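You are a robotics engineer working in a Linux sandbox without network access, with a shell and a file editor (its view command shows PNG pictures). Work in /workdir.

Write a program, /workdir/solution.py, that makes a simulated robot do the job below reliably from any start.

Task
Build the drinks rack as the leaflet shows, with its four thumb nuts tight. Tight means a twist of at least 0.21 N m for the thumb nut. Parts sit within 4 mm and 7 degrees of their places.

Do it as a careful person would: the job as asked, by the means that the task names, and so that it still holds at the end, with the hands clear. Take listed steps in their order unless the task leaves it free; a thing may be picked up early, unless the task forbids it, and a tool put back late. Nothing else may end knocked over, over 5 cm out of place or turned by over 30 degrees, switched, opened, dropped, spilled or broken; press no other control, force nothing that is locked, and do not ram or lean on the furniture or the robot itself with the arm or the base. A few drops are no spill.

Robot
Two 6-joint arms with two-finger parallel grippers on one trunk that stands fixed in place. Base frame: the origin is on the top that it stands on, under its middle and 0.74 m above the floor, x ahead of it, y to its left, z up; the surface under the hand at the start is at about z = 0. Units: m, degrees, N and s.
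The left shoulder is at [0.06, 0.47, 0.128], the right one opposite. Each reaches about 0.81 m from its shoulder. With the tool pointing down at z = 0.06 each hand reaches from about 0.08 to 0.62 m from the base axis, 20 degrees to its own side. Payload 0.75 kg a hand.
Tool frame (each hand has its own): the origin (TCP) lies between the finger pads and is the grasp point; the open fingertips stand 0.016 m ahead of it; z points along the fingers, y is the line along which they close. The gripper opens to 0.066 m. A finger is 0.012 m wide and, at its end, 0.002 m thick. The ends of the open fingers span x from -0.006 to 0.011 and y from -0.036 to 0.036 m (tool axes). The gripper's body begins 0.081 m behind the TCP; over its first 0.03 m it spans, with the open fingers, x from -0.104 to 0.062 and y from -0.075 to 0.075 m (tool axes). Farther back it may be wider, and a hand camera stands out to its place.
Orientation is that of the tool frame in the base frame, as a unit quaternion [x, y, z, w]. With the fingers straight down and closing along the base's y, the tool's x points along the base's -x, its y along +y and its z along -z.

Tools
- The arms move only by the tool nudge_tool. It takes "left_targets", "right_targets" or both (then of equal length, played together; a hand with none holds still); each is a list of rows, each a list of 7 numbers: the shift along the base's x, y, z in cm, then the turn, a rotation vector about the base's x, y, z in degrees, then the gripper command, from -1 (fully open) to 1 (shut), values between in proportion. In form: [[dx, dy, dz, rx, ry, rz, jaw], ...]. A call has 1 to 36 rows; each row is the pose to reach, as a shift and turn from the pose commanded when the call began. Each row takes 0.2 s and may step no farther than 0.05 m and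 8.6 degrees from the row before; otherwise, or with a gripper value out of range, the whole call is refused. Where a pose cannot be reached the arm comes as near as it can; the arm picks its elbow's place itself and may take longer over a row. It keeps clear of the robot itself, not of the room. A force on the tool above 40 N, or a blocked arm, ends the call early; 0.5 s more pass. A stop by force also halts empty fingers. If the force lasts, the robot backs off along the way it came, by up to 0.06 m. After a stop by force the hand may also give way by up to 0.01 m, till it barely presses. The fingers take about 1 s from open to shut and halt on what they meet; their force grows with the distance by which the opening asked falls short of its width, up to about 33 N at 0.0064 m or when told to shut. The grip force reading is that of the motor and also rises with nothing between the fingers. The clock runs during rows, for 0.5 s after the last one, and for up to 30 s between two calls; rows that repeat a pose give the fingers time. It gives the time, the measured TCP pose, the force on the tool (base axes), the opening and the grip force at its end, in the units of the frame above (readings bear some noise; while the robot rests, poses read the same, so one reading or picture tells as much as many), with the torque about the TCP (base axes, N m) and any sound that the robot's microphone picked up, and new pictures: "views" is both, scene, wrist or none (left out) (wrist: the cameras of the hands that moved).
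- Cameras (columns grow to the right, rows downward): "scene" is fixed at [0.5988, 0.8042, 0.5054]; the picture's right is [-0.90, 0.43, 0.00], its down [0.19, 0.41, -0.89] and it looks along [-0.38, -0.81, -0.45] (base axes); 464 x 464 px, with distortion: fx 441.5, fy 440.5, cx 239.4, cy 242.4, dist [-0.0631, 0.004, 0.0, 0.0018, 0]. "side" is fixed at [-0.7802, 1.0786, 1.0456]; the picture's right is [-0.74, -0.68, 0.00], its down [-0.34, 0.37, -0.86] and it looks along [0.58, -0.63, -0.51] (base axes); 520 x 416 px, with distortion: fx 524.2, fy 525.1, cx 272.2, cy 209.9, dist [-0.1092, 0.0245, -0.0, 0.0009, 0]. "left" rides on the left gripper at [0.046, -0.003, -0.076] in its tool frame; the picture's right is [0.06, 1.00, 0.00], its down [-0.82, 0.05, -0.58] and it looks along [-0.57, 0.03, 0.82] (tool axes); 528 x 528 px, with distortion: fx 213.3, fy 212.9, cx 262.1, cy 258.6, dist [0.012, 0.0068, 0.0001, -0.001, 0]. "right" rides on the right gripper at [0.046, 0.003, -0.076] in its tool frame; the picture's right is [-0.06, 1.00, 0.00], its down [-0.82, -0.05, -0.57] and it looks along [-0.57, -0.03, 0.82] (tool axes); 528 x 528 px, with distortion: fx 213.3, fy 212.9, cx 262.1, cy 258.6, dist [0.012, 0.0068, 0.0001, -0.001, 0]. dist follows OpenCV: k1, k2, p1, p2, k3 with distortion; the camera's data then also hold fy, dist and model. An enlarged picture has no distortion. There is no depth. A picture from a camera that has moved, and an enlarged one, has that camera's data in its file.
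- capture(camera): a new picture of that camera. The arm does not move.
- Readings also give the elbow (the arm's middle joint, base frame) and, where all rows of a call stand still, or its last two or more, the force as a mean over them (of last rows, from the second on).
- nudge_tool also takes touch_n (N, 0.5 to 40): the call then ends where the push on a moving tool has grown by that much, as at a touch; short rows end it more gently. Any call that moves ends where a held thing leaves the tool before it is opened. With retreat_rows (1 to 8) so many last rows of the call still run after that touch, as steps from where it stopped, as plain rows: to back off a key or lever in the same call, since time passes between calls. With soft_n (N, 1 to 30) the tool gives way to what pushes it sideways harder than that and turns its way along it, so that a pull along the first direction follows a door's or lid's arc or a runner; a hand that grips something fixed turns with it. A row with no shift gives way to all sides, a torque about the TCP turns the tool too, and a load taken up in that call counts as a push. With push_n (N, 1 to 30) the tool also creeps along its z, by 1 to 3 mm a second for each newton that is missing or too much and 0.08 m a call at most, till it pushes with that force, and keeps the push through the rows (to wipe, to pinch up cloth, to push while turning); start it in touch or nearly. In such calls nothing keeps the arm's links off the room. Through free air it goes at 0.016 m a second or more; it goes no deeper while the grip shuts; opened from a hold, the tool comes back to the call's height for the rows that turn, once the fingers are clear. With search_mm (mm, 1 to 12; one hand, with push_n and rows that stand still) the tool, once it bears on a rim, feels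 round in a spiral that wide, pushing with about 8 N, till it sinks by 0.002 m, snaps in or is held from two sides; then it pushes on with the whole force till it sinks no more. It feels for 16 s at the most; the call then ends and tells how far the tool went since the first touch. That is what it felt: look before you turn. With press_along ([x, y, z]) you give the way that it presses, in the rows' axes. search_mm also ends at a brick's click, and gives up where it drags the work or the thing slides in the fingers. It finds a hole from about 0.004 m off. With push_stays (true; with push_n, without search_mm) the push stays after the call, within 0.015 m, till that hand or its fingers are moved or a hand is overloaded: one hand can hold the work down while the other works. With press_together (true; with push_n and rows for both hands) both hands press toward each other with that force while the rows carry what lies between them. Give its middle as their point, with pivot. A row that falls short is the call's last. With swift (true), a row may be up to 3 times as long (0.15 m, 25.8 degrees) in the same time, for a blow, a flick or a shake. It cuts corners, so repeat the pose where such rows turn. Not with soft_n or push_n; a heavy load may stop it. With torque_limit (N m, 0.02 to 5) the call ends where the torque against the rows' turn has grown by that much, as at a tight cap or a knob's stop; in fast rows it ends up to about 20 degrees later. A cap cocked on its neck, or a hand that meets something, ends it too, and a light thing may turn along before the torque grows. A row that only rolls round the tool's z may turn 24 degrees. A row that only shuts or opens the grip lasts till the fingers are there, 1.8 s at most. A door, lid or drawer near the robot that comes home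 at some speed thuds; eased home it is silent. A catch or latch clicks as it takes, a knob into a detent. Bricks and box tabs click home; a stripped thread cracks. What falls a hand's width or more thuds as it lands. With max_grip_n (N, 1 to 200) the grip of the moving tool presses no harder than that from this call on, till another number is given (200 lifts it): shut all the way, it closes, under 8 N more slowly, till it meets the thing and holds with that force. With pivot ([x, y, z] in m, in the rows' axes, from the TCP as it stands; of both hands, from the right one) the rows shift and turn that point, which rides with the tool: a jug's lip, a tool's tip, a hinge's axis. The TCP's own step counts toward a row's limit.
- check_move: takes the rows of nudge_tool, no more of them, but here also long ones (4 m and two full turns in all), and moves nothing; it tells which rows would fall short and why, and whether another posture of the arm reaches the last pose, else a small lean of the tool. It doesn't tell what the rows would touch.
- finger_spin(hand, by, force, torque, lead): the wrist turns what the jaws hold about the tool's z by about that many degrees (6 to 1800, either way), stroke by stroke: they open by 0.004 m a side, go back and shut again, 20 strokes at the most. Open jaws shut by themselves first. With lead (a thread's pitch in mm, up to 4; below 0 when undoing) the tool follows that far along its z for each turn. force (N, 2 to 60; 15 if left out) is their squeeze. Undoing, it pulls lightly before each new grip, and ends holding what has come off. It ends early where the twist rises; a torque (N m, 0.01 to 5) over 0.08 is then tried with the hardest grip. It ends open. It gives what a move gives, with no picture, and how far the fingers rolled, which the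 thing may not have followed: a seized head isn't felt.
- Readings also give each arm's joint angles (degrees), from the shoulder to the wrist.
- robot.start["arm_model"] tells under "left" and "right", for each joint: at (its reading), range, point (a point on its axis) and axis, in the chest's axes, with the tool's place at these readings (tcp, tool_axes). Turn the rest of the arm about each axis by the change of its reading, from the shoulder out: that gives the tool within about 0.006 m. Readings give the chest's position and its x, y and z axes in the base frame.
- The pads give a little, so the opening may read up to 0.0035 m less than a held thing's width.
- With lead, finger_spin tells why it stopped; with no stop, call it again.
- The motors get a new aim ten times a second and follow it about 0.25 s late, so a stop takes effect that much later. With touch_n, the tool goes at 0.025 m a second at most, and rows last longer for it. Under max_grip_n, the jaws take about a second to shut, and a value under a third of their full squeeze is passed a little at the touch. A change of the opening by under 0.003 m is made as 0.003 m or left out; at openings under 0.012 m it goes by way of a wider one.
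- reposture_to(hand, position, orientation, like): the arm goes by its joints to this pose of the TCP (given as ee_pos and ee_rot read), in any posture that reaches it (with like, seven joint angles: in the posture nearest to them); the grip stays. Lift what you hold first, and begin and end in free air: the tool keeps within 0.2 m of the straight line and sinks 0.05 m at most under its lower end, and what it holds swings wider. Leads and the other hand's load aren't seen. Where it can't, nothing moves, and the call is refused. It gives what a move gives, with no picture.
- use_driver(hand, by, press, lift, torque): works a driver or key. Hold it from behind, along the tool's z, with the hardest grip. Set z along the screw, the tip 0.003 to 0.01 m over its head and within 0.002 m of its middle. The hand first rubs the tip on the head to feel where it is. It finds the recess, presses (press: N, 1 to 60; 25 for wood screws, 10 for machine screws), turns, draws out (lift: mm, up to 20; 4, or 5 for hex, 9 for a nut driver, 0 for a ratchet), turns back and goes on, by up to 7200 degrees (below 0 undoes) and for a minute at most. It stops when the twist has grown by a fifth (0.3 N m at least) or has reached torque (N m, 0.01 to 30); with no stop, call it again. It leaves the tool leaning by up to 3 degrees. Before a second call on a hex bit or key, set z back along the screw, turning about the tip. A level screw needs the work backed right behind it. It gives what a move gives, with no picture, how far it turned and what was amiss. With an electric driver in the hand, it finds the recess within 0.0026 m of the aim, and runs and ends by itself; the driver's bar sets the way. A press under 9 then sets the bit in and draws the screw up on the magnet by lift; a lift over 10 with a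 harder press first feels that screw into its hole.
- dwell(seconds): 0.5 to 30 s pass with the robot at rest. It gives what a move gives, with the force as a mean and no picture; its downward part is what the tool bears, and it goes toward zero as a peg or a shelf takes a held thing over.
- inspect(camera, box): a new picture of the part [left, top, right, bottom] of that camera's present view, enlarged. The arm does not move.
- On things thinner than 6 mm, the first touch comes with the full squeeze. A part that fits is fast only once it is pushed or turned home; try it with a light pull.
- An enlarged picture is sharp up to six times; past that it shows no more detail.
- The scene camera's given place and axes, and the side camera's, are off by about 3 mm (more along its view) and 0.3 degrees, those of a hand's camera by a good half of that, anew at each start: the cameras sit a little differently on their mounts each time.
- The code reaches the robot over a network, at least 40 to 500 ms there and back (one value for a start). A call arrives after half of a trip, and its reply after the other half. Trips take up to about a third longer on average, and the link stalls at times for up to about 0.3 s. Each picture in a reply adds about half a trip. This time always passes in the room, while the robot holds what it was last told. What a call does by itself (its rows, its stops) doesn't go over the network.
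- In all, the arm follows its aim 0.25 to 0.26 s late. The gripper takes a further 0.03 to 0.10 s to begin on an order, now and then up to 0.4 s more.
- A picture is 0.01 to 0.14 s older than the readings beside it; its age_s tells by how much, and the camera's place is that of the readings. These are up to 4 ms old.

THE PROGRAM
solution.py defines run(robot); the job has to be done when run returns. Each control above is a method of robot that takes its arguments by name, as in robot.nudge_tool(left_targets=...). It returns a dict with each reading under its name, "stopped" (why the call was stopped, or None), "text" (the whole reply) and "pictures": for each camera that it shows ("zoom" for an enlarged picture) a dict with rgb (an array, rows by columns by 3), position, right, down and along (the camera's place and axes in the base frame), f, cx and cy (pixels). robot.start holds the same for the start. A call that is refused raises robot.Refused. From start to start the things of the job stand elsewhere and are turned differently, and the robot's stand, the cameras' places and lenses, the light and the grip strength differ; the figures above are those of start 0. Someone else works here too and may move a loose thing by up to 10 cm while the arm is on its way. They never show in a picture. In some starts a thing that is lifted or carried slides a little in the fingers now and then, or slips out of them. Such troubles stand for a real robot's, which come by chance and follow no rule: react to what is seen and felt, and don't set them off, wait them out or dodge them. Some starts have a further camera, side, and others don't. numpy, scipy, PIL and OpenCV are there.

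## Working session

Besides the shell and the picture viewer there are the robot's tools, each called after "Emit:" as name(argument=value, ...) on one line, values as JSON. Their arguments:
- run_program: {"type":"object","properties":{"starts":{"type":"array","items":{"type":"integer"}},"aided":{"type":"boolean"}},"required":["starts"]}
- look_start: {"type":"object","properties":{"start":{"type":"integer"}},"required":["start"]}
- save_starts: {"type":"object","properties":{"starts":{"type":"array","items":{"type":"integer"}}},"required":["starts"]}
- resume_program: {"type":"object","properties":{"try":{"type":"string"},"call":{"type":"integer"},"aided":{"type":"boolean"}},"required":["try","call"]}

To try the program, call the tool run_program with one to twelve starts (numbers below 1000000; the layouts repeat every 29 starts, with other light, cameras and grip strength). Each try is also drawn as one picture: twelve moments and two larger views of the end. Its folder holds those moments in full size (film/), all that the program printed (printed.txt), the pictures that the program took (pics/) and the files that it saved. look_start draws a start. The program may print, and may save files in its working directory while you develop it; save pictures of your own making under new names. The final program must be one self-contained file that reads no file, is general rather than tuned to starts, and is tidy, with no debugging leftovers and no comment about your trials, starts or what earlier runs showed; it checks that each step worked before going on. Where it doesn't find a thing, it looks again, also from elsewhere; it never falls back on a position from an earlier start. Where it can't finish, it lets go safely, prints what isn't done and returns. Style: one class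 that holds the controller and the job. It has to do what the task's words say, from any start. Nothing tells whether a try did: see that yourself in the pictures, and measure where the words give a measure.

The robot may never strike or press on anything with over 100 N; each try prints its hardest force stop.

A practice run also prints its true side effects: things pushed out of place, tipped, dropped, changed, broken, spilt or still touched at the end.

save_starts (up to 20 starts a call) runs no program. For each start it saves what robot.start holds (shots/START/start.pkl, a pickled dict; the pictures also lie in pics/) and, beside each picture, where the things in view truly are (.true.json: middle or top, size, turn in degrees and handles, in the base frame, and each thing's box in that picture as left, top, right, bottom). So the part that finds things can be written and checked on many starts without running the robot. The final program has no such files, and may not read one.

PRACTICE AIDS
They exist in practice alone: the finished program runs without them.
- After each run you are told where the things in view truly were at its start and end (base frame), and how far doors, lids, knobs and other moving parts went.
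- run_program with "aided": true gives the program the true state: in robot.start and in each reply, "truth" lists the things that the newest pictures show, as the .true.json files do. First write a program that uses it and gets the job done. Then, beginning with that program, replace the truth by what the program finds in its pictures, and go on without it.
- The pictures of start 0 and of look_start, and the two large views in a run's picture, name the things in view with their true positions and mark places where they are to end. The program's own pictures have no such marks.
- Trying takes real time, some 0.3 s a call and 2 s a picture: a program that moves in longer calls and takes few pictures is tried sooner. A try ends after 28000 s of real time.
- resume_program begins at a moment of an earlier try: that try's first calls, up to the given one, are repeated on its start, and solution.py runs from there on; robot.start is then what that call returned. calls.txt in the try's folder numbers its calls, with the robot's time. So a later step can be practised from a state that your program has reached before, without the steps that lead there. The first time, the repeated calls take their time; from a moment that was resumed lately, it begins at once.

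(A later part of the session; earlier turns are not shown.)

```bash
cd /workdir; cat dev/plan.py
```

```text
from core import *

# ---------------------------------------------------------------- room taken up by an arm

def finger_points():
    """Points on one shut finger (on the side of +y), in the tool's frame."""
    points = []
    for z in np.linspace(16, -80, 13):
        low, high, inner, outer = (np.interp(-z, (-16, 40, 61, 82), row) for row in
                                   ((-2, -16, -21, -22), (10, 21, 28, 22), (0, 5, 5, 5), (2.5, 24, 28, 29)))
        points += [(x, y, z) for x in np.linspace(low, high, 2 if z > -8 else 4) for y in (inner, outer)]
    return np.array(points) * MM


FINGER_POINTS = finger_points()
# Balls (x, y, z, radius) round the gripper's body, in the tool's frame, and round the arm's links.
BODY_BALLS = np.array([(x, y, -95, 18) for x in (-12, 12) for y in range(-63, 64, 18)]
                      + [(x, y, z, 21) for x, z in ((-96, -110), (-74, -118), (-50, -122)) for y in (-10, 10)]
                      + [(48, 0, -85, 17), (32, 0, -92, 15), (0, 0, -130, 38), (0, 0, -160, 42), (0, 0, -195, 52)]) * MM
FOREARM_BALLS = np.array([(x, 0, 0, 48 if x > 170 or x < 40 else 32) for x in range(0, 300, 35)]) * MM
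UPPER_BALLS = np.array([(0, 0, z, 42) for z in range(60, 301, 40)]) * MM
# The robot keeps its hands off its own body: heights, and the radii of the barred zones there.
PEDESTAL_ZONE, MAST_ZONE = ((.09, .11, .18, .22), (.116, .06, .06, 0)), ((.045, .11), (.063, .03))
MAST_FOOT, MAST_LEAN = .08, 16 * DEG

SMALL = TAG_COLOURS + ('nut',)
PAD = np.array([3.5, 0, 8]) * MM
JOINT_REACH = np.array([.5, .5, .45, .25, .25, .18])
# Ways to grip: the part's axis along which the fingers close, its width there, the point down to
# which the fingertips go (mm), and how much less the grip is liked.
GRIPS = dict(
    divider=[(1, 5, (0, 0, 16), 0), (1, 5, (22, 0, 16), 1), (1, 5, (-22, 0, 16), 1), (1, 5, (0, 0, 26), 1)],
    post=[(axis, 20, (0, 0, z), cost) for axis in (0, 1) for z, cost in ((120, .5), (100, 0), (78, .2))],
    sign=[(0, 5, (0, 0, 18), 0), (0, 5, (0, 0, 32), 1)],
    deck=[(1, 12, (2, y, FLOOR + .8), 0) for y in (43, -43)],
    **{colour: [(0, 12, (0, 0, 11), 0), (1, 36, (0, 0, 11), 1.)] for colour in TAG_COLOURS})
NUT_WIDTH = 28.3 * MM
TURNS = dict(post=4, sign=1, deck=1, nut=6)
DEPTH = dict(divider=.012, sign=.012, post=.028, deck=.016, nut=.007, **{colour: .008 for colour in TAG_COLOURS})


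def hand_balls(opening, load=None):
    finger = FINGER_POINTS + (0, opening / 2, 0)
    points = np.r_[finger, finger * [1, -1, 1], np.zeros((0, 3)) if load is None else load]
    return np.r_[BODY_BALLS, np.c_[points, np.full(len(points), MM)]]


def pad_height(tilt):
    """How far the middle of the pads is over the fingertips' lowest corner, at a tilt in degrees."""
    return (8 * np.cos(tilt * DEG) + 5.5 * np.sin(abs(tilt) * DEG)) * MM


def grips_for(kind):
    """Tool poses in the part's frame."""
    if kind == 'nut':
        axes = [(pointing(yaw * DEG, tilt * DEG), tilt) for yaw in range(0, 360, 20) for tilt in (0, 20, 35)]
        return [Record(T=pose(.011 * UP - R @ PAD, R), width=NUT_WIDTH, cost=tilt / 30, tilt=tilt) for R, tilt in axes]
    grips = []
    for axis, width, point, cost in GRIPS[kind]:
        for yaw in (0, 180):
            for tilt in range(-80, 81, 10):
                axes = pointing((yaw + 90 * (1 - axis)) * DEG, tilt * DEG)
                pad = np.array(point) * MM + pad_height(tilt) * UP
                grips.append(Record(T=pose(pad - axes @ PAD, axes), width=width * MM, tilt=tilt,
                                    cost=cost + (tilt / 40) ** 2 * (1 if tilt > 0 else 1.5)))
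    return grips


def loose_grips(kind, T, floor, square=True):
    """Grips from above on a part that lies at T in any way, with the fingertips just over the floor.

    One that is not square to the part turns it as the fingers shut, by the grip's `settling`."""
    low, high = SHAPES[kind].boxes[0]
    middle, corners = apply(T, (low + high) / 2), apply(T, SHAPES[kind].corners)
    ways = [UP, -UP] + [spin(2, yaw * DEG)[0] for yaw in range(0, 360, 30 if kind == 'nut' else 90)]
    skews, grips = (0,) if square else (0, 15, -15, 30, -30, 45), []
    shifts = (0,) if kind == 'nut' else (0, .28, -.28) if square else np.arange(-4, 5) / 10
    for way, skew, tilt, shift in product(ways, skews, (0, 20, -20, 35, -35, 48, -48), shifts):
        face = T[:3, :3] @ way
        rolled = not square and .4 <= abs(face[2]) < .72
        level = unit(face * [1, 1, not rolled])
        closing = spin(2, skew * DEG) @ level
        width = np.ptp(corners @ closing)
        if width < FULL_OPEN - .004 and abs(closing[2]) < .4:
            across = unit(np.cross(closing, -UP))
            axes = np.c_[across, closing, np.cross(across, closing)] @ spin(1, tilt * DEG)
            pad = middle + shift * max((T[:3, :3] * (high - low)).T, key=lambda span: abs(span @ across))
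            room = pad_height(tilt) + abs(closing[2]) * (width / 2 + .008) + 1.7 * MM
            pad[2] = max(pad[2], floor + room, corners[:, 2].min() + pad_height(tilt) + 1.7 * MM)
            if abs(tilt) > 40 and kind in TAG_COLOURS:
                pad[2] = max(pad[2], corners[:, 2].max() - 7 * MM)
            roll = unit(np.cross(face, level)) * np.arcsin(abs(face[2])) * rolled
            grips.append(Record(T=inverse(T) @ pose(pad - axes @ PAD, axes), width=width, tilt=tilt,
                                settling=inverse(T) @ twist(np.r_[0, 0, 0, roll], middle) @ T,
                                cost=(tilt / 30) ** 2 + abs(shift) + 2 * rolled
                                + abs(skew) / (10 if kind == 'post' else 2)))
    return grips


def hull_points(form):
    """Points along the edges of a shape's boxes."""
    points = []
    for low, high in form.boxes:
        ticks = [np.linspace(a, b, int((b - a) / .02) + 2) for a, b in zip(low, high)]
        grid = np.stack(np.meshgrid(*ticks), -1).reshape(-1, 3)
        points.append(grid[((grid == low) | (grid == high)).sum(1) >= 2])
    return np.concatenate(points)


def awkwardness(q):
    _, _, elbow, forearm, pitch, roll = q / DEG
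    return ((forearm / 70) ** 2 + (roll / 200) ** 2 + (max(0, 40 - pitch) / 20) ** 2
            + (max(0, -35 - elbow, elbow - 60) / 20) ** 2)


def hands_apart(first, second):
    """Whether two hands can grip one part at a time, and each of them come and go with open fingers."""
    for (a, b), back in product(((first, second), (second, first)), (0, .02, .04)):
        T = inverse(b.T) @ a.T @ pose((0, 0, -back))
        finger = np.concatenate([FINGER_POINTS + (0, a.width / 2 + spare, 0) for spare in (0, .009)])
        points = apply(T, np.r_[finger, finger * [1, -1, 1]])
        for side, form in FINGERS.items():
            outside = (points - (0, side * b.width / 2, 0)) @ form.planes[:, :3].T - form.planes[:, 3]
            if np.maximum.reduceat(outside, form.first, 1).min() < 4 * MM:
                return False
        balls = np.r_[np.c_[points, np.zeros(len(points))], np.c_[apply(T, BODY_BALLS[:, :3]), BODY_BALLS[:, 3]]]
        if (cdist(balls[:, :3], BODY_BALLS[:, :3]) - balls[:, 3:] - BODY_BALLS[:, 3]).min() < .02:
            return False
    return True


def shortest_way(spans, joined):
    """The shortest chain of joined stops from stop 0 to stop 1, or None."""
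    queue, reached = [(0, 0, [0])], set()
    while queue:
        _, length, way = heappop(queue)
        if way[-1] in reached or len(way) > 1 and not joined(*way[-2:]):
            continue
        if way[-1] == 1:
            return way
        reached.add(way[-1])
        for k, span in enumerate(spans[way[-1]]):
            heappush(queue, (length + span + spans[k, 1], length + span, way + [k]))
    return None


class Planner(Core):
    # ------------------------------------------------------------ keeping clear

    def furnish(self):
        for arm in self.arms:
            self.new_thing('housing', pose(arm.shoulder * [1, 1, 0]))
        for kind, place in (('pedestal', self.left.shoulder), ('pedestal', self.right.shoulder), ('foot', UP)):
            for k in range(4):
                self.new_thing(kind, pose(place * [1, 1, 0], spin(2, k * np.pi / 4)))
        self.new_thing('mast', pose(MAST_FOOT * UP, spin(1, -MAST_LEAN)))
        self.random = np.random.default_rng(0)
        self.grips = {kind: grips_for(kind) for kind in DEPTH}

    def balls(self, arm, q, opening, load=None):
        """Balls round the hand with its load, the forearm and the upper arm."""
        frames = self.frames(arm, q)
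        return [np.c_[apply(frames[link], balls[:, :3]), balls[:, 3]]
                for link, balls in ((6, hand_balls(opening, load)), (2, FOREARM_BALLS), (1, UPPER_BALLS))]

    def load(self, arm):
        thing = self.held(arm)
        return None if thing is None else apply(thing.T, hull_points(thing.shape))

    def obstacles(self, arm, ignore=(), both=True):
        """What this arm has to keep clear of: the boxes of all things and, with both, the other arm."""
        skipped = list(ignore) + self.family(arm) + ([] if both else self.family(self.other(arm)))
        shapes = [(SHAPES[kind], np.eye(4)) for kind in ('table', 'room')]
        things = [thing for thing in self.things if not any(thing is t for t in skipped)]
        shapes += [(thing.shape, self.where(thing)) for thing in things]
        # A touch of an opening finger tips a divider in its slot, so those on the deck are given more room.
        shapes += [(SHAPES['leeway'], self.where(t)) for t in things if t.kind == 'divider' and t.parent is self.deck]
        if self.base.T is None or self.tray.T is None:
            shapes.append((SHAPES['clutter'], np.eye(4)))
        if self.leaflet.T is not None:
            shapes.append((SHAPES['easel'], self.leaflet.T))
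        if self.deck.T is None and self.deck.fallen:
            shapes.append((SHAPES['heap'], self.deck.last))
        other = self.other(arm)
        return Record(centres=np.concatenate([apply(T, form.boxes.mean(1)) for form, T in shapes]),
                      axes=np.concatenate([np.tile(T[:3, :3], (len(form.boxes), 1, 1)) for form, T in shapes]),
                      halves=np.concatenate([(form.boxes[:, 1] - form.boxes[:, 0]) / 2 for form, _ in shapes]),
                      balls=np.concatenate(self.balls(other, other.q, other.width)) if both else None, guarded=True)

    @staticmethod
    def gap(balls, room):
        """The least distance from the balls to the boxes, if it is under 5 cm."""
        middle = (balls[:, :3].min(0) + balls[:, :3].max(0)) / 2
        radius = (np.linalg.norm(balls[:, :3] - middle, axis=1) + balls[:, 3]).max()
        outside = np.abs(np.einsum('bi,bij->bj', middle - room.centres, room.axes)) - room.halves
        near = np.linalg.norm(np.maximum(outside, 0), axis=1) < radius + .05
        if not near.any():
            return .05
        outside = np.abs((balls[:, :3] - room.centres[near, None]) @ room.axes[near]) - room.halves[near, None]
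        distance = np.sqrt((np.maximum(outside, 0) ** 2).sum(2).min(0))
        if not distance.all():
            distance += np.minimum(outside.max(2).min(0), 0)
        return min(.05, (distance - balls[:, 3]).min())

    def guard_gap(self, arm, q, opening):
        """How far a hand, as commanded, is outside the zones round the pedestal and the mast that are barred to it."""
        balls = hand_balls(opening)
        x, y, z = (apply(links(self.resting_aim(arm, q))[6], balls[:, :3]) + arm.shoulder).T
        pedestal = np.hypot(x - arm.shoulder[0], y - arm.shoulder[1]) - np.interp(z, *PEDESTAL_ZONE)
        mast = np.hypot(x - np.minimum((MAST_FOOT - z) * np.tan(MAST_LEAN), 0), y) - np.interp(z, *MAST_ZONE)
        return (np.minimum(pedestal, mast) - balls[:, 3]).min() - self.caution

    def clearance(self, arm, q, room, opening, load=None):
        hand, forearm, upper = self.balls(arm, q, opening, load)
        gap = min(self.gap(balls, room) for balls in (hand, forearm, upper[2:]))
        if room.guarded and hand[:, 0].min() < .26:
            gap = min(gap, self.guard_gap(arm, q, opening))
        pairs = [(hand, upper)]
        if room.balls is not None:
            pairs.append((np.r_[hand[:len(BODY_BALLS)], hand[len(BODY_BALLS)::3], forearm, upper], room.balls[::2]))
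        for a, b in pairs:
            gap = min(gap, (cdist(a[:, :3], b[:, :3]) - a[:, 3:] - b[:, 3]).min() - .02)
        return gap

    # ------------------------------------------------------------ paths

    def line(self, arm, start, end, step=.01, margin=0.):
        """Postures that take the tool straight from start to end, or None."""
        motion = untwist(end @ inverse(start), start[:3, 3])
        count = int(max(np.linalg.norm(motion[:3]) / step, np.linalg.norm(motion[3:]) / (6 * DEG))) + 1
        path = [self.posture(arm, twist(motion * (k + 1) / count, start[:3, 3]) @ start, margin) for k in range(count)]
        if any(q is None for q in path) or np.abs(np.diff(path, axis=0)).max(initial=0) > 1:
            return None
        return path

    @staticmethod
    def between(a, b, step):
        """Postures on the straight way in joint space, about step metres apart."""
        count = int(np.linalg.norm((b - a) * JOINT_REACH) / step) + 1
        return [a + (b - a) * (k + 1) / count for k in range(count)]

    def detours(self, arm, goal):
        """Postures by way of which the arm may get to goal: at first those just over the straight way."""
        start, end = (self.frames(arm, q)[6] for q in (arm.q, goal))
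        poses = [raised(T, height) for height in (.03, .06, .1, .14, .18, .22) for T in (start, end)]
        for spread in np.linspace(.5, 3, 240):
            along, turned = self.random.uniform(-.1, 1.1, 2)
            place = start[:3, 3] + along * (end - start)[:3, 3] + self.random.normal(size=3) * .04 * spread
            place[2] = max(start[2, 3], end[2, 3]) + self.random.uniform(-.02, .08) * spread
            poses.append(pose(place, self.frames(arm, arm.q + turned * (goal - arm.q))[6][:3, :3]))
        for k, T in enumerate(poses):
            T = self.eased(arm, T, 12)
            if T is not None:
                yield self.posture(arm, T)
            if k > 40:
                q = arm.q + (goal - arm.q) * self.random.uniform(-.1, 1.1, 6)
                q += (self.random.normal(size=6) * [.15, .2, .2, .15, .15, .15] - [0, .2, .1, 0, 0, 0]) * k / 100
                yield np.clip(q, JOINT_LOW, JOINT_HIGH)
                q = (arm.q, goal)[k % 2] + self.random.normal(size=6) * self.random.uniform(.01, .07) / JOINT_REACH
                yield np.clip(q, JOINT_LOW, JOINT_HIGH)

    def route(self, arm, goal, margins=(.022, .015, .010)):
        """Corners of a short clear way through joint space to the posture goal, or None."""
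        room, load, opening = self.obstacles(arm), self.load(arm), max(arm.opening, arm.width)
        ends = [(q, self.clearance(arm, q, room, opening, load)) for q in (arm.q, goal)]

        def free(q):
            wanted = min([margin] + [gap - MM + .02 * np.abs(q - end).max() for end, gap in ends])
            return self.clearance(arm, q, room, opening, load) > wanted

        @cache
        def joined(a, b):
            way = self.between(stops[a], stops[b], .015)
            return all(free(way[k]) for k in np.argsort([-(k & -k) for k in range(1, len(way) + 1)]))

        for margin in margins:
            stops, detours = [arm.q, goal], filter(free, self.detours(arm, goal))
            joined.cache_clear()
            for count in (0, 35, 110):
                stops += islice(detours, count)
                way = shortest_way(cdist(stops * JOINT_REACH, stops * JOINT_REACH) + .02, joined)
                if way is not None:
                    return [stops[k] for k in way[1:]]
        return None

    # ------------------------------------------------------------ choosing grips

    def eased(self, arm, T, most=25):
        """T, leaned away from the shoulder as far as it takes to reach it; None if that is more than most."""
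        axis = unit(np.cross(T[:3, 3] - arm.shoulder, UP))
        for lean in range(0, most + 1):
            leaned = pose(T[:3, 3], turn(axis * lean * DEG) @ T[:3, :3])
            if self.posture(arm, leaned, 2 * DEG) is not None:
                return leaned
        return None

    def strain(self, arm, T, kind):
        """How awkward it is to set a part in, or take it out, with the tool at T; infinite if the arm can't."""
        q = self.posture(arm, T, 3 * DEG)
        if q is None:
            return np.inf
        above = self.eased(arm, raised(T, DEPTH[kind] + .004), 4) if kind == 'nut' else raised(T, DEPTH[kind] + .03)
        higher = None if above is None else self.posture(arm, above, 2 * DEG)
        if higher is None or np.abs(q - higher).max() > 1:
            return np.inf
        return awkwardness(q)

    def fits(self, arm, T, grip, room):
        """The widest of the usual openings with which the hand is clear at T and on its way out, or None."""
        poses = [self.eased(arm, P) for P in (T, raised(T, .04), T @ pose((0, 0, -.03)))]
        if all(P is not None for P in poses):
            for spare in (.018, .010):
                opening = min(grip.width + spare, FULL_OPEN)
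                if all(self.clearance(arm, self.posture(arm, P), room, opening) > 0 for P in poses):
                    return opening
        return None

    def options(self, thing, places, grips):
        """The arms and grips that reach a thing at any of the places, the easiest first."""
        found = [Record(arm=arm, grip=grip, place=T, cost=grip.cost + self.strain(arm, T @ grip.T, thing.kind))
                 for grip in grips for T in places if (T @ grip.T)[2, 2] < -.3 for arm in self.arms]
        return sorted((option for option in found if np.isfinite(option.cost)), key=lambda option: option.cost)

    def plan(self, thing, goals):
        """How to take a thing to one of the goals or else to a halt on the way, or None.

        Gives the arm and grip that take it and those that put it; they differ if it has to be stood up."""
        rooms = {arm.name: self.obstacles(arm, [thing], both=False) for arm in self.arms}
        here, grips, checked = self.where(thing), self.grips[thing.kind], {}

        def clear(option, place):
            arm, T = option.arm, place @ option.grip.T
            key = (arm.name, T.tobytes())
            if key not in checked:
                checked[key] = self.fits(arm, T, option.grip, rooms[arm.name]) is not None
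            return checked[key]

        def best_clear(options, count):
            return [option for arm in self.arms
                    for option in islice((o for o in options if o.arm is arm and clear(o, o.place)), count)]

        if here[2, 2] < .7:
            loose = loose_grips(thing.kind, here, self.floor(apply(here, middle_of(thing))))
            takes, halts = best_clear(self.options(thing, [here], loose), 18), list(islice(self.halts(thing), 24))
            ends = [(halts, True), (goals, False)][::1 if thing.kind in SMALL else -1]
            return next(filter(None, (self.handover(thing, takes, self.options(thing, places, grips), clear, halt)
                                      for places, halt in ends)), None)
        takes = self.options(thing, [here], grips)
        puts = [put for put in self.options(thing, goals, grips) if thing.kind != 'nut' or put.grip.tilt == 0]
        pairs = sorted(((take, put) for take in takes for put in puts if take.arm is put.arm and take.grip is put.grip),
                       key=lambda pair: pair[0].cost + pair[1].cost)
        best = next((Record(take=take, put=put, place=put.place, cost=take.cost + put.cost, halt=False)
                     for take, put in pairs if clear(take, here) and clear(put, put.place)), None)
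        if best is not None and best.cost < 9:
            return best
        for count in (10, 60):
            best = self.stopover(thing, best_clear(takes, count), best_clear(puts, count), clear, best)
            if best is not None:
                break
        return best

    def stopover(self, thing, takes, puts, clear, best):
        """A plan that leaves a thing at a halt, from which another grip takes it on; or best, if that is easier."""
        for halt in islice(self.halts(thing), 150 if takes and puts else 0):
            legs = []
            for choices in (takes, puts):
                ranked = sorted(((option.cost + self.strain(option.arm, halt @ option.grip.T, thing.kind), option)
                                 for option in choices), key=lambda entry: entry[0])
                legs.append([entry for entry in ranked if np.isfinite(entry[0])])
            if all(legs) and (best is None or 6 + legs[0][0][0] + legs[1][0][0] < best.cost - .2):
                legs = [next((entry for entry in leg if clear(entry[1], halt)), None) for leg in legs]
                if all(legs) and (best is None or 6 + legs[0][0] + legs[1][0] < best.cost):
                    take = legs[0][1]
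                    best = Record(take=take, put=take, place=halt, cost=6 + legs[0][0] + legs[1][0], halt=True)
        return best

    def handover(self, thing, takes, puts, clear, halt):
        """A plan in which one hand takes a lying thing and holds it out for the other, or None."""
        pairs = sorted(((take, put) for take in takes for put in puts if take.arm is not put.arm),
                       key=lambda pair: pair[0].cost + pair[1].cost)
        apart, plans = {}, []
        for take, put in pairs:
            key = (take.arm.name, id(take.grip), id(put.grip))
            if key not in apart:
                apart[key] = hands_apart(take.grip, put.grip)
            if apart[key] and clear(put, put.place):
                apart[key] = False
                cost, meeting = self.meeting(thing, take, put)
                plans.append(Record(take=take, put=put, meeting=meeting, place=put.place, halt=halt,
                                    cost=12 + take.cost + put.cost + cost))
            if len(plans) > 5 and any(np.isfinite(plan.cost) for plan in plans) or len(plans) > 40:
                break
        return min((plan for plan in plans if np.isfinite(plan.cost)), key=lambda plan: plan.cost, default=None)

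    def meeting(self, thing, *hands):
        """The cost and the pose of the easiest place in the air where both hands can hold a thing."""
        best, points = (np.inf, None), hull_points(thing.shape)
        stations = [(hand.arm, hand.grip.T @ pose((0, 0, -back)), self.obstacles(hand.arm, [thing], both=False))
                    for hand in hands for back in (0, .08)]
        for axes in Rotation.random(700, self.random).as_matrix():
            T = pose(self.random.uniform((.12, -.12, .14), (.32, .12, .4)), axes)
            postures = [self.posture(arm, T @ tool, 6 * DEG) for arm, tool, _ in stations]
            if all(q is not None for q in postures):
                cost = sum(map(awkwardness, postures)) / 2 + 10 * T[2, 3]
                if cost < best[0] and all(self.clearance(arm, q, room, FULL_OPEN, apply(inverse(tool), points)) > .035
                                          for q, (arm, tool, room) in zip(postures, stations)):
                    best = cost, T
        return best

    def floor(self, point):
        """The height of the plate, or of the table, that lies under a point."""
        for plate in (self.deck, self.base, self.tray):
            if plate.T is not None:
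                T, (low, high) = self.where(plate), plate.shape.boxes[0]
                spot = apply(inverse(T), point)
                if (low < spot)[:2].all() and (spot < high)[:2].all() and spot[2] > high[2]:
                    return T[2, 3] + high[2]
        return 0

    def allowed(self, arm, T, opening):
        """Whether the robot lets a hand go to T, with a little to spare; it is asked where T is near its own body."""
        q, short = (self.posture(arm, T @ pose((0, 0, z))) for z in (3 * MM, -.03))
        if q is None or short is None or self.guard_gap(arm, q, opening) > 5 * MM:
            return True
        origin = self.resting_aim(arm) if arm.aim is None else arm.aim
        rows = self.targets(origin, self.between(origin, short, .15) + [self.resting_aim(arm, q)],
                            min(opening + 2 * MM, FULL_OPEN))
        text = self.robot.check_move(**{arm.name + '_targets': rows})['text']
        self.log('  asked', round(self.guard_gap(arm, q, opening) * 1000, 1), opening, len(rows), text[:130])
        return f' {len(rows)} (' not in text

    def pinch(self, thing):
        """A grip, square or not, and a free spot to which a part can be taken with it; or None."""
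        here, rooms = self.where(thing), {arm.name: self.obstacles(arm, [thing], both=False) for arm in self.arms}
        floor = self.floor(apply(here, middle_of(thing)))
        takes = self.options(thing, [here], loose_grips(thing.kind, here, floor, square=False))
        for take in takes:
            gap = self.guard_gap(take.arm, self.posture(take.arm, here @ take.grip.T), take.grip.width + .01)
            take.cost += self.random.uniform(0, 3) + max(8 - gap / MM, 0) / 2

        @cache
        def halts(*upward):
            rest = pose(axes=Rotation.align_vectors(UP, here[:3, :3] @ upward)[0].as_matrix() @ here[:3, :3])
            rest = rest @ pose(-middle_of(thing))
            return list(islice(self.halts(thing, raised(rest, -apply(rest, thing.shape.corners)[:, 2].min())), 120))

        upright = list(islice(self.halts(thing), 120))
        for take in sorted(takes, key=lambda take: take.cost):
            arm, room, grip = take.arm, rooms[take.arm.name], take.grip
            take.opening = self.fits(arm, here @ grip.T, grip, Record(**vars(room) | dict(guarded=False)))
            if take.opening is None:
                continue
            if self.guard_gap(arm, self.posture(arm, here @ grip.T), take.opening) < 0:
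                take.opening = min(take.opening, grip.width + .01)
            if not self.allowed(arm, here @ grip.T, take.opening):
                continue
            held, hand = inverse(grip.settling) @ grip.T, hand_balls(take.opening)[:, :3]
            lying = halts(*max(np.r_[np.eye(3), -np.eye(3)], key=(here @ grip.settling)[2, :3].dot))
            for place in chain(*map(self.random.permutation, (lying, upright))):
                lift = max(1.5 * MM - apply(place @ held, hand)[:, 2].min(), 0)
                take.place, T = raised(place, lift), raised(place @ held, lift)
                if lift < 7 * MM and self.strain(arm, T, thing.kind) < 3 and self.fits(arm, T, grip, room):
                    return take
        return None

    def refuge(self, arm, thing):
        """Where a held thing can be left as it now sits in the fingers: where it came from, or else at a halt."""
        room = self.obstacles(arm, both=False)
        for parent, slot in chain([thing.origin], ((None, T) for T in islice(self.halts(thing), 240))):
            T = self.where(parent) @ slot @ inverse(thing.T)
            if np.isfinite(self.strain(arm, T, thing.kind)) and self.fits(arm, T, arm.grip, room):
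                return parent, slot
        return thing.origin

    def halts(self, thing, rest=None):
        """Free poses on the table where a thing can be left as it rests (upright), those between the arms first."""
        if thing.kind in ('divider', 'sign') and rest is None:
            return
        room, points = self.obstacles(self.left, [thing], both=False), hull_points(thing.shape)
        for field in ('centres', 'axes', 'halves'):
            setattr(room, field, getattr(room, field)[1:])
        spots = [(x, y, 0) for x in np.arange(.08, .5, .03) for y in np.arange(-.42, .43, .03)]
        for spot in sorted(spots, key=lambda spot: np.hypot(spot[0] - .17, 2 * spot[1])):
            for yaw in range(0, 360, 90 if thing.kind == 'nut' else 30):
                T = pose(spot, spin(2, yaw * DEG)) @ (np.eye(4) if rest is None else rest)
                if self.gap(np.c_[apply(T, points), np.zeros(len(points))], room) > .025:
                    yield T
```

```bash
cd /workdir; cat dev/core.py
```

```text
from sight import *

# ---------------------------------------------------------------- the arms' figures

JOINT_LOW = np.array([-150, -60, -69, -140, 14, -168]) * DEG
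JOINT_HIGH = np.array([150, 66, 80, 140, 122, 168]) * DEG
STIFFNESS = np.array([43, 265, 227, 10.4, 37, 10.4])
FULL_OPEN = .066
# What is estimated for each arm: joint offsets, the stand's place, the camera's mount, and
# joint offsets that hold only near the present posture.
OFFSET, STAND, MOUNT, LOCAL = slice(0, 6), slice(6, 12), slice(12, 18), slice(18, 24)
ARM_DOUBT = np.r_[np.array([1, 1, 1, 2.5, 2.5, 2.5]) * DEG, [5 * MM, 4 * MM, 2 * MM], [.35 * DEG] * 3,
                  [2 * MM] * 3, [.2 * DEG] * 3, np.array([.04, .04, .05, .12, .12, .12]) * DEG]
# A joint trails its command by: bias + direction * (friction + rubbing * |torque|) + give * torque.
TRAIL = np.array([[0, .26, 0, 0], [0, .15, .08, 0], [0, .35, 0, 0], [0, .13, 0, 0], [0, .1, 0, 0],
                  [0, .28, 0, 0]]) * DEG
TRAIL_DOUBT = np.array([[.1, .1, 0, 0], [.6, .12, .03, .15], [.5, .1, 0, .1], [.3, .06, 0, 1], [.3, .06, 0, .6],
                        [.1, .1, 0, 0]]) * DEG


def doubts(across, height, tilt, yaw):
    """Standard deviations of a pose, given in mm and degrees."""
    return np.array([across * MM, across * MM, height * MM, tilt * DEG, tilt * DEG, yaw * DEG])


def name_of(item):
    return f'{item.kind} tag' if item.kind in TAG_COLOURS else item.kind


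def middle_of(thing):
    return (thing.shape.low + thing.shape.high) / 2


def carry_over(T, centre):
    """Turns a small twist in the frame T into a twist about centre in the outer frame."""
    R, A = T[:3, :3], np.zeros((6, 6))
    A[:3, :3] = A[3:, 3:] = R
    A[:3, 3:] = np.cross(R.T, centre - T[:3, 3]).T
    return A


class Core:
    def wake_up(self, robot):
        self.robot = robot
        self.everything, self.caution = [], 0
        self.doubt = np.zeros((0, 0))
        self.left, self.right = self.arms = [self.new_arm(name) for name in ('left', 'right')]
        self.take_readings(robot.start)
        for arm in self.arms:
            picture = robot.start['pictures'][arm.name]
            arm.mount = inverse(pose(arm.shoulder) @ links(arm.q)[6]) @ self.camera_pose(picture)
            arm.lens = Record(f=picture['f'], centre=np.array([picture['cx'], picture['cy']]),
                              size=len(picture['rgb']))
            arm.seen_at = arm.q

    def log(self, *a):
        pass

    # ------------------------------------------------------------ what is believed

    def new_states(self, deviations):
        start = len(self.doubt)
        self.doubt = np.pad(self.doubt, (0, len(deviations)))
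        self.doubt[start:, start:] = np.diag(deviations ** 2)
        return np.arange(start, len(self.doubt))

    def new_arm(self, name):
        start = self.robot.start
        shoulder = np.add(start['chest position'], start['arm_model'][name]['point'][1])
        return Record(name=name, kind='arm', shoulder=shoulder, shape=SHAPES['grasp'], T=None, aim=None, rest=None,
                      lost=True, errors=np.zeros(len(ARM_DOUBT)), states=self.new_states(ARM_DOUBT), opening=FULL_OPEN,
                      fingers_seen=False, casts=[], idle=[.07], trail=TRAIL.copy(),
                      trail_doubt=np.array([np.diag(row ** 2) for row in TRAIL_DOUBT]))

    def new_thing(self, kind, T=None, deviations=np.zeros(6), parent=None):
        thing = Record(kind=kind, shape=SHAPES[kind], states=self.new_states(np.zeros(6)), parent=None, T=None,
                       last=None, errand=None, fallen=False)
        self.everything.append(thing)
        if T is not None:
            self.believe(thing, T, deviations, parent)
        return thing

    @property
    def things(self):
        """The things whose place is known."""
        return [thing for thing in self.everything if self.known(thing)]

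    def known(self, thing):
        return thing is None or thing.kind == 'arm' or thing.T is not None and self.known(thing.parent)

    def believe(self, thing, T, deviations, parent=None, frame=None):
        """Sets a thing at T in its parent, forgetting what was known of its pose."""
        thing.T, thing.parent = T, parent
        self.doubt[thing.states] = self.doubt[:, thing.states] = 0
        self.loosen(thing, deviations, frame)

    def loosen(self, thing, deviations, frame=None):
        """Adds to the doubt on a thing's pose; the deviations hold in frame (the parent's axes at the thing)."""
        A = carry_over(inverse(thing.T) @ (pose(thing.T[:3, 3]) if frame is None else frame), np.zeros(3))
        self.doubt[np.ix_(thing.states, thing.states)] += A * deviations ** 2 @ A.T

    def lose(self, thing, fallen=False):
        thing.last, thing.T, thing.parent = self.where(thing), None, None
        thing.fallen |= bool(fallen)

    @staticmethod
    def distrust(thing):
        """Drops where a fallen part seemed to lie, so that it is sought anew from where it fell."""
        thing.T, thing.parent, thing.fallen = None, None, True

    def held(self, arm):
        return next((thing for thing in self.things if thing.parent is arm), None)

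    @staticmethod
    def holds(arm):
        return max(arm.grip.width - 4.5 * MM, MM) < arm.width < arm.grip.width + 3 * MM

    def where(self, thing):
        if thing is None:
            return np.eye(4)
        return self.frames(thing, thing.q)[6] if thing.kind == 'arm' else self.where(thing.parent) @ thing.T

    def family(self, thing):
        """The thing with all that stands on it, or an arm with what it holds."""
        return [thing] + [t for child in self.things if child.parent is thing for t in self.family(child)]

    @staticmethod
    def stand(arm):
        return pose(arm.shoulder) @ twist(arm.errors[STAND])

    def frames(self, arm, q):
        """Where the links and the tool truly are when the joints read q."""
        return self.stand(arm) @ np.array(links(q + arm.errors[OFFSET] + arm.errors[LOCAL]))

    def posture(self, arm, T, margin=0.):
        """The joint readings that truly bring the tool to T, or None if it is out of reach."""
        q = joints_for(inverse(self.stand(arm)) @ T)
        if q is not None:
            q = q - arm.errors[OFFSET] - arm.errors[LOCAL]
            if (q > JOINT_LOW + margin).all() and (q < JOINT_HIGH - margin).all():
                return q
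        return None

    def sensitivity(self, thing, centre):
        """How a thing or a tool moves (a twist about centre) with each of the estimated figures."""
        J = np.zeros((6, len(self.doubt)))
        while thing is not None and thing.kind != 'arm':
            J[:, thing.states] = carry_over(self.where(thing), centre)
            thing = thing.parent
        if thing is not None:
            joints = np.array([carry_over(T, centre)[:, 3 + axis]
                               for T, axis in zip(self.frames(thing, thing.q), JOINT_AXES)]).T
            J[:, thing.states[OFFSET]] = J[:, thing.states[LOCAL]] = joints
            J[:, thing.states[STAND]] = carry_over(self.stand(thing), centre)
        return J

    # ------------------------------------------------------------ seeing

    @staticmethod
    def camera_pose(picture):
        U, _, V = np.linalg.svd(np.c_[picture['right'], picture['down'], picture['along']])
        return pose(picture['position'], U @ V)

    def camera(self, arm, tool=None):
        return (self.where(arm) if tool is None else tool) @ arm.mount @ twist(arm.errors[MOUNT])

    def photograph(self, arm, points=None, border=.012):
        """A picture of the hand's camera, enlarged to show the given points."""
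        size = arm.lens.size
        box = [0, 0, size, size]
        if points is not None:
            points = apply(inverse(self.camera(arm)), points)
            points[:, 2] = np.maximum(points[:, 2], .02)
            pixels, extra = project(arm.lens, points), arm.lens.f * border / points[:, 2:]
            low, high = np.clip((pixels - extra).min(0), 0, size), np.clip((pixels + extra).max(0), 0, size)
            side = int(np.clip((high - low).max(), size / 4, size))
            corner = np.clip((low + high - side) / 2, 0, size - side).astype(int)
            box = [*corner.tolist(), *(corner + side).tolist()]
        picture = self.robot.inspect(camera=arm.name, box=box)['pictures']['zoom']
        q = joints_for(pose(-arm.shoulder) @ self.camera_pose(picture) @ inverse(arm.mount))
        arm.q = arm.q if q is None else q
        for each in self.arms:
            self.fade(each)
        view = Record(arm=arm, f=picture['f'], centre=np.array([picture['cx'], picture['cy']]),
                      size=np.array(picture['rgb'].shape[1::-1]), up=self.camera(arm)[2, :3],
                      image=cv2.GaussianBlur(picture['rgb'].astype(np.float32), (0, 0), .6) + 8)
        self.log('picture', view, picture)
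        return view

    def fade(self, arm):
        """Forgets the local joint offsets as far as the arm has moved since the last picture."""
        keep, local = np.exp(-np.abs(arm.q - arm.seen_at).sum() / .5), arm.states[LOCAL]
        arm.seen_at = arm.q
        arm.errors[LOCAL] *= keep
        self.doubt[local] *= keep
        self.doubt[:, local] *= keep
        self.doubt[local, local] += (1 - keep ** 2) * ARM_DOUBT[LOCAL] ** 2

    def other(self, arm):
        return self.right if arm is self.left else self.left

    def scene(self, arm, tool=None):
        """All known shapes in the frame of this hand's camera: the things first, then its own fingers."""
        other, tool = self.other(arm), self.where(arm) if tool is None else tool
        shapes = [(thing.shape, self.where(thing)) for thing in self.things]
        shapes += [(FINGERS[side], T @ pose((0, side * hand.width / 2, 0)))
                   for hand, T in ((arm, tool), (other, self.where(other))) for side in (-1, 1)]
        shapes += [(SHAPES['table'], np.eye(4)), (SHAPES['hand'], self.where(other))]
        to_camera = inverse(self.camera(arm, tool))
        return [(form, to_camera @ T) for form, T in shapes]

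    def compare(self, view, thing):
        """Matches a thing with what stands on it, or the hand's own fingertips, to the picture."""
        arm, camera = view.arm, self.camera(view.arm)
        centre = apply(self.where(thing), middle_of(thing))
        J = self.sensitivity(thing, centre) - self.sensitivity(arm, centre)
        J[:, arm.states[MOUNT]] -= carry_over(camera, centre)
        J = carry_over(pose(axes=camera[:3, :3].T), np.zeros(3)) @ J
        doubt = J @ self.doubt @ J.T + np.diag(doubts(.15, .25, .08, .08) ** 2)
        group = self.family(thing)
        which = [k for k, t in enumerate(self.things + [arm, arm]) if any(t is member for member in group)]
        fit = match(view, self.scene(arm), which, apply(inverse(camera), centre), doubt)
        fit.J, fit.doubt, fit.T = J, doubt, thing.T
        fit.surprise = np.sqrt(fit.step @ np.linalg.solve(doubt, fit.step))
        return fit

    def accept(self, fit):
        """Corrects all beliefs by a match."""
        prior = np.linalg.inv(fit.doubt)
        gain = self.doubt @ fit.J.T @ prior
        self.doubt -= gain @ (fit.doubt - np.linalg.inv(fit.information + prior)) @ gain.T
        self.doubt = (self.doubt + self.doubt.T) / 2
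        change = gain @ fit.step
        for arm in self.arms:
            arm.errors += change[arm.states]
        for thing in self.things:
            thing.T = thing.T @ twist(change[thing.states])

    def measure(self, view, thing, guesses=(), least=.6, count=12, enough=1.):
        """Looks for a thing where it is believed to be, and at the guesses. True if the picture shows it."""
        believed, best, thing.astray = thing.T, None, True
        for thing.T in (believed, *guesses):
            fit = self.compare(view, thing)
            fit.good = fit.score > least and fit.count >= count and fit.surprise < 6
            thing.astray &= fit.score < .35 and fit.count >= count
            self.log('measure', view, thing, fit)
            if fit.good and (best is None or fit.score > best.score + .02):
                best = fit
                if fit.score > enough:
                    break
        thing.T = believed if best is None else best.T
        if best is not None:
            self.accept(best)
        return best is not None

    # ------------------------------------------------------------ moving

    def take_readings(self, reply):
        for arm in self.arms:
            axes = Rotation.from_quat(reply[arm.name + '_ee_rot']).as_matrix()
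            q = joints_for(pose(np.array(reply[arm.name + '_ee_pos']) - arm.shoulder, axes))
            arm.q = arm.q if q is None else q
            arm.width = reply[arm.name + '_gripper_width']
            arm.squeeze = reply[arm.name + '_finger_force']  # LOG
        self.reply = reply

    def reposture(self, arm, q):
        """Goes to q by an absolute command, after which the commanded pose is known again."""
        T = pose(arm.shoulder) @ links(q)[6]
        mirror = -1 if arm is self.left else 1
        like = np.array([mirror * q[0], q[1], 0, q[2] + np.pi / 2, mirror * q[3], q[4], mirror * q[5]]) / DEG
        self.take_readings(self.robot.reposture_to(
            hand=arm.name, position=T[:3, 3].tolist(), orientation=Rotation.from_matrix(T[:3, :3]).as_quat().tolist(),
            like=like.tolist()))
        arm.aim, arm.rest, arm.lost = q, q, False

    @staticmethod
    def trail_terms(q, direction):
        torque = gravity(q)
        return np.c_[np.ones(6), direction, direction * np.abs(torque), torque - [0, 3, 3.8, 0, 0, 0]]

    def resting_aim(self, arm, q=None):
        """The command that holds the arm at q, or where it is, with no joint straining against its friction."""
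        q = arm.q if q is None else q
        return q + (arm.trail * self.trail_terms(q, np.zeros(6))).sum(1)

    @staticmethod
    def targets(origin, postures, opening):
        """Rows for the robot's tools: the shifts and turns from the posture origin to the postures."""
        origin = links(origin)[6]
        return [[*(100 * (T - origin)[:3, 3]).tolist(), *(turn_of(T @ inverse(origin)) / DEG).tolist(),
                 1 - 2 * opening / FULL_OPEN] for T in (links(q)[6] for q in postures)]

    def play(self, arm, aims, **options):
        """Sends the commanded postures as rows. False if the arm was stopped on its way."""
        if arm.aim is None:
            arm.aim, arm.lost = self.resting_aim(arm), True
        rows, last = [], arm.aim
        for aim in aims:
            count, widest = 1, 8 * DEG if (aim - last)[:5].any() else 22 * DEG
            while True:
                poses = [links(last + (aim - last) * k / count)[6] for k in range(count + 1)]
                steps = np.array([np.r_[(b - a)[:3, 3], turn_of(b @ inverse(a))] for a, b in zip(poses, poses[1:])])
                size = max(np.linalg.norm(steps[:, :3], axis=1).max() / .045,
                           np.linalg.norm(steps[:, 3:], axis=1).max() / widest)
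                if size < 1:
                    break
                count = int(count * size) + 1
            rows += [last + (aim - last) * (k + 1) / count for k in range(count)]
            last = aim
        while rows:
            targets = list(takewhile(lambda row: np.linalg.norm(row[3:6]) < 160,
                                     self.targets(arm.aim, rows[:36], arm.opening)))
            reply = self.robot.nudge_tool(**{arm.name + '_targets': targets}, views='none', **options)
            self.take_readings(reply)
            arm.aim, rows = rows[len(targets) - 1], rows[len(targets):]
            self.log('reply', arm, reply)
            stopped = reply['stopped'] or 'out of reach' in reply['text']
            if "robot's body" in reply['text']:
                self.caution = min(self.caution + 3 * MM, 15 * MM)
            if stopped:
                arm.aim = None
                self.take_readings(self.robot.dwell(seconds=1))
                arm.rest = self.resting_aim(arm)
            thing = self.held(arm)
            if thing is not None and not self.holds(arm):
                self.lose(thing, fallen=True)
                raise RuntimeError(f'the {name_of(thing)} slipped out of the fingers')
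            if stopped:
                return False
        return True

    def follow(self, arm, path, push=None, free=True):
        """Moves through the postures of path, leading each joint by what it is expected to trail.

        With push, the tool presses with that force at the end."""
        start, last, aims, direction = arm.q, arm.q, [], np.zeros(6)
        for q in path:
            direction = np.clip(direction + (q - last) / (.04 * DEG), -1, 1)
            terms, last = self.trail_terms(q, direction), q
            aims.append(q + (arm.trail * terms).sum(1))
        if push is not None:
            lead = jacobian(last)[:3].T @ push / STIFFNESS
            aims += [aims[-1] + lead * share for share in (.5, 1, 1)]
        arm.rest = self.resting_aim(arm, last)
        if not self.play(arm, aims):
            return False
        if push is not None:
            arm.rest = self.resting_aim(arm)
        elif free:
            self.log('trail', arm, last, direction)
            for j in np.flatnonzero(np.abs(direction) == 1):
                doubt = arm.trail_doubt[j]
                doubt[0, 0] += (.04 * DEG) ** 2 + (.25 * DEG) ** 2 * min(np.abs(last - start).sum(), 1)
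                gain = doubt @ terms[j] / (terms[j] @ doubt @ terms[j] + (.1 * DEG) ** 2)
                arm.trail[j] += gain * np.clip(last[j] - arm.q[j], -3 * DEG, 3 * DEG)
                doubt -= np.outer(gain, terms[j] @ doubt)
        return True
```

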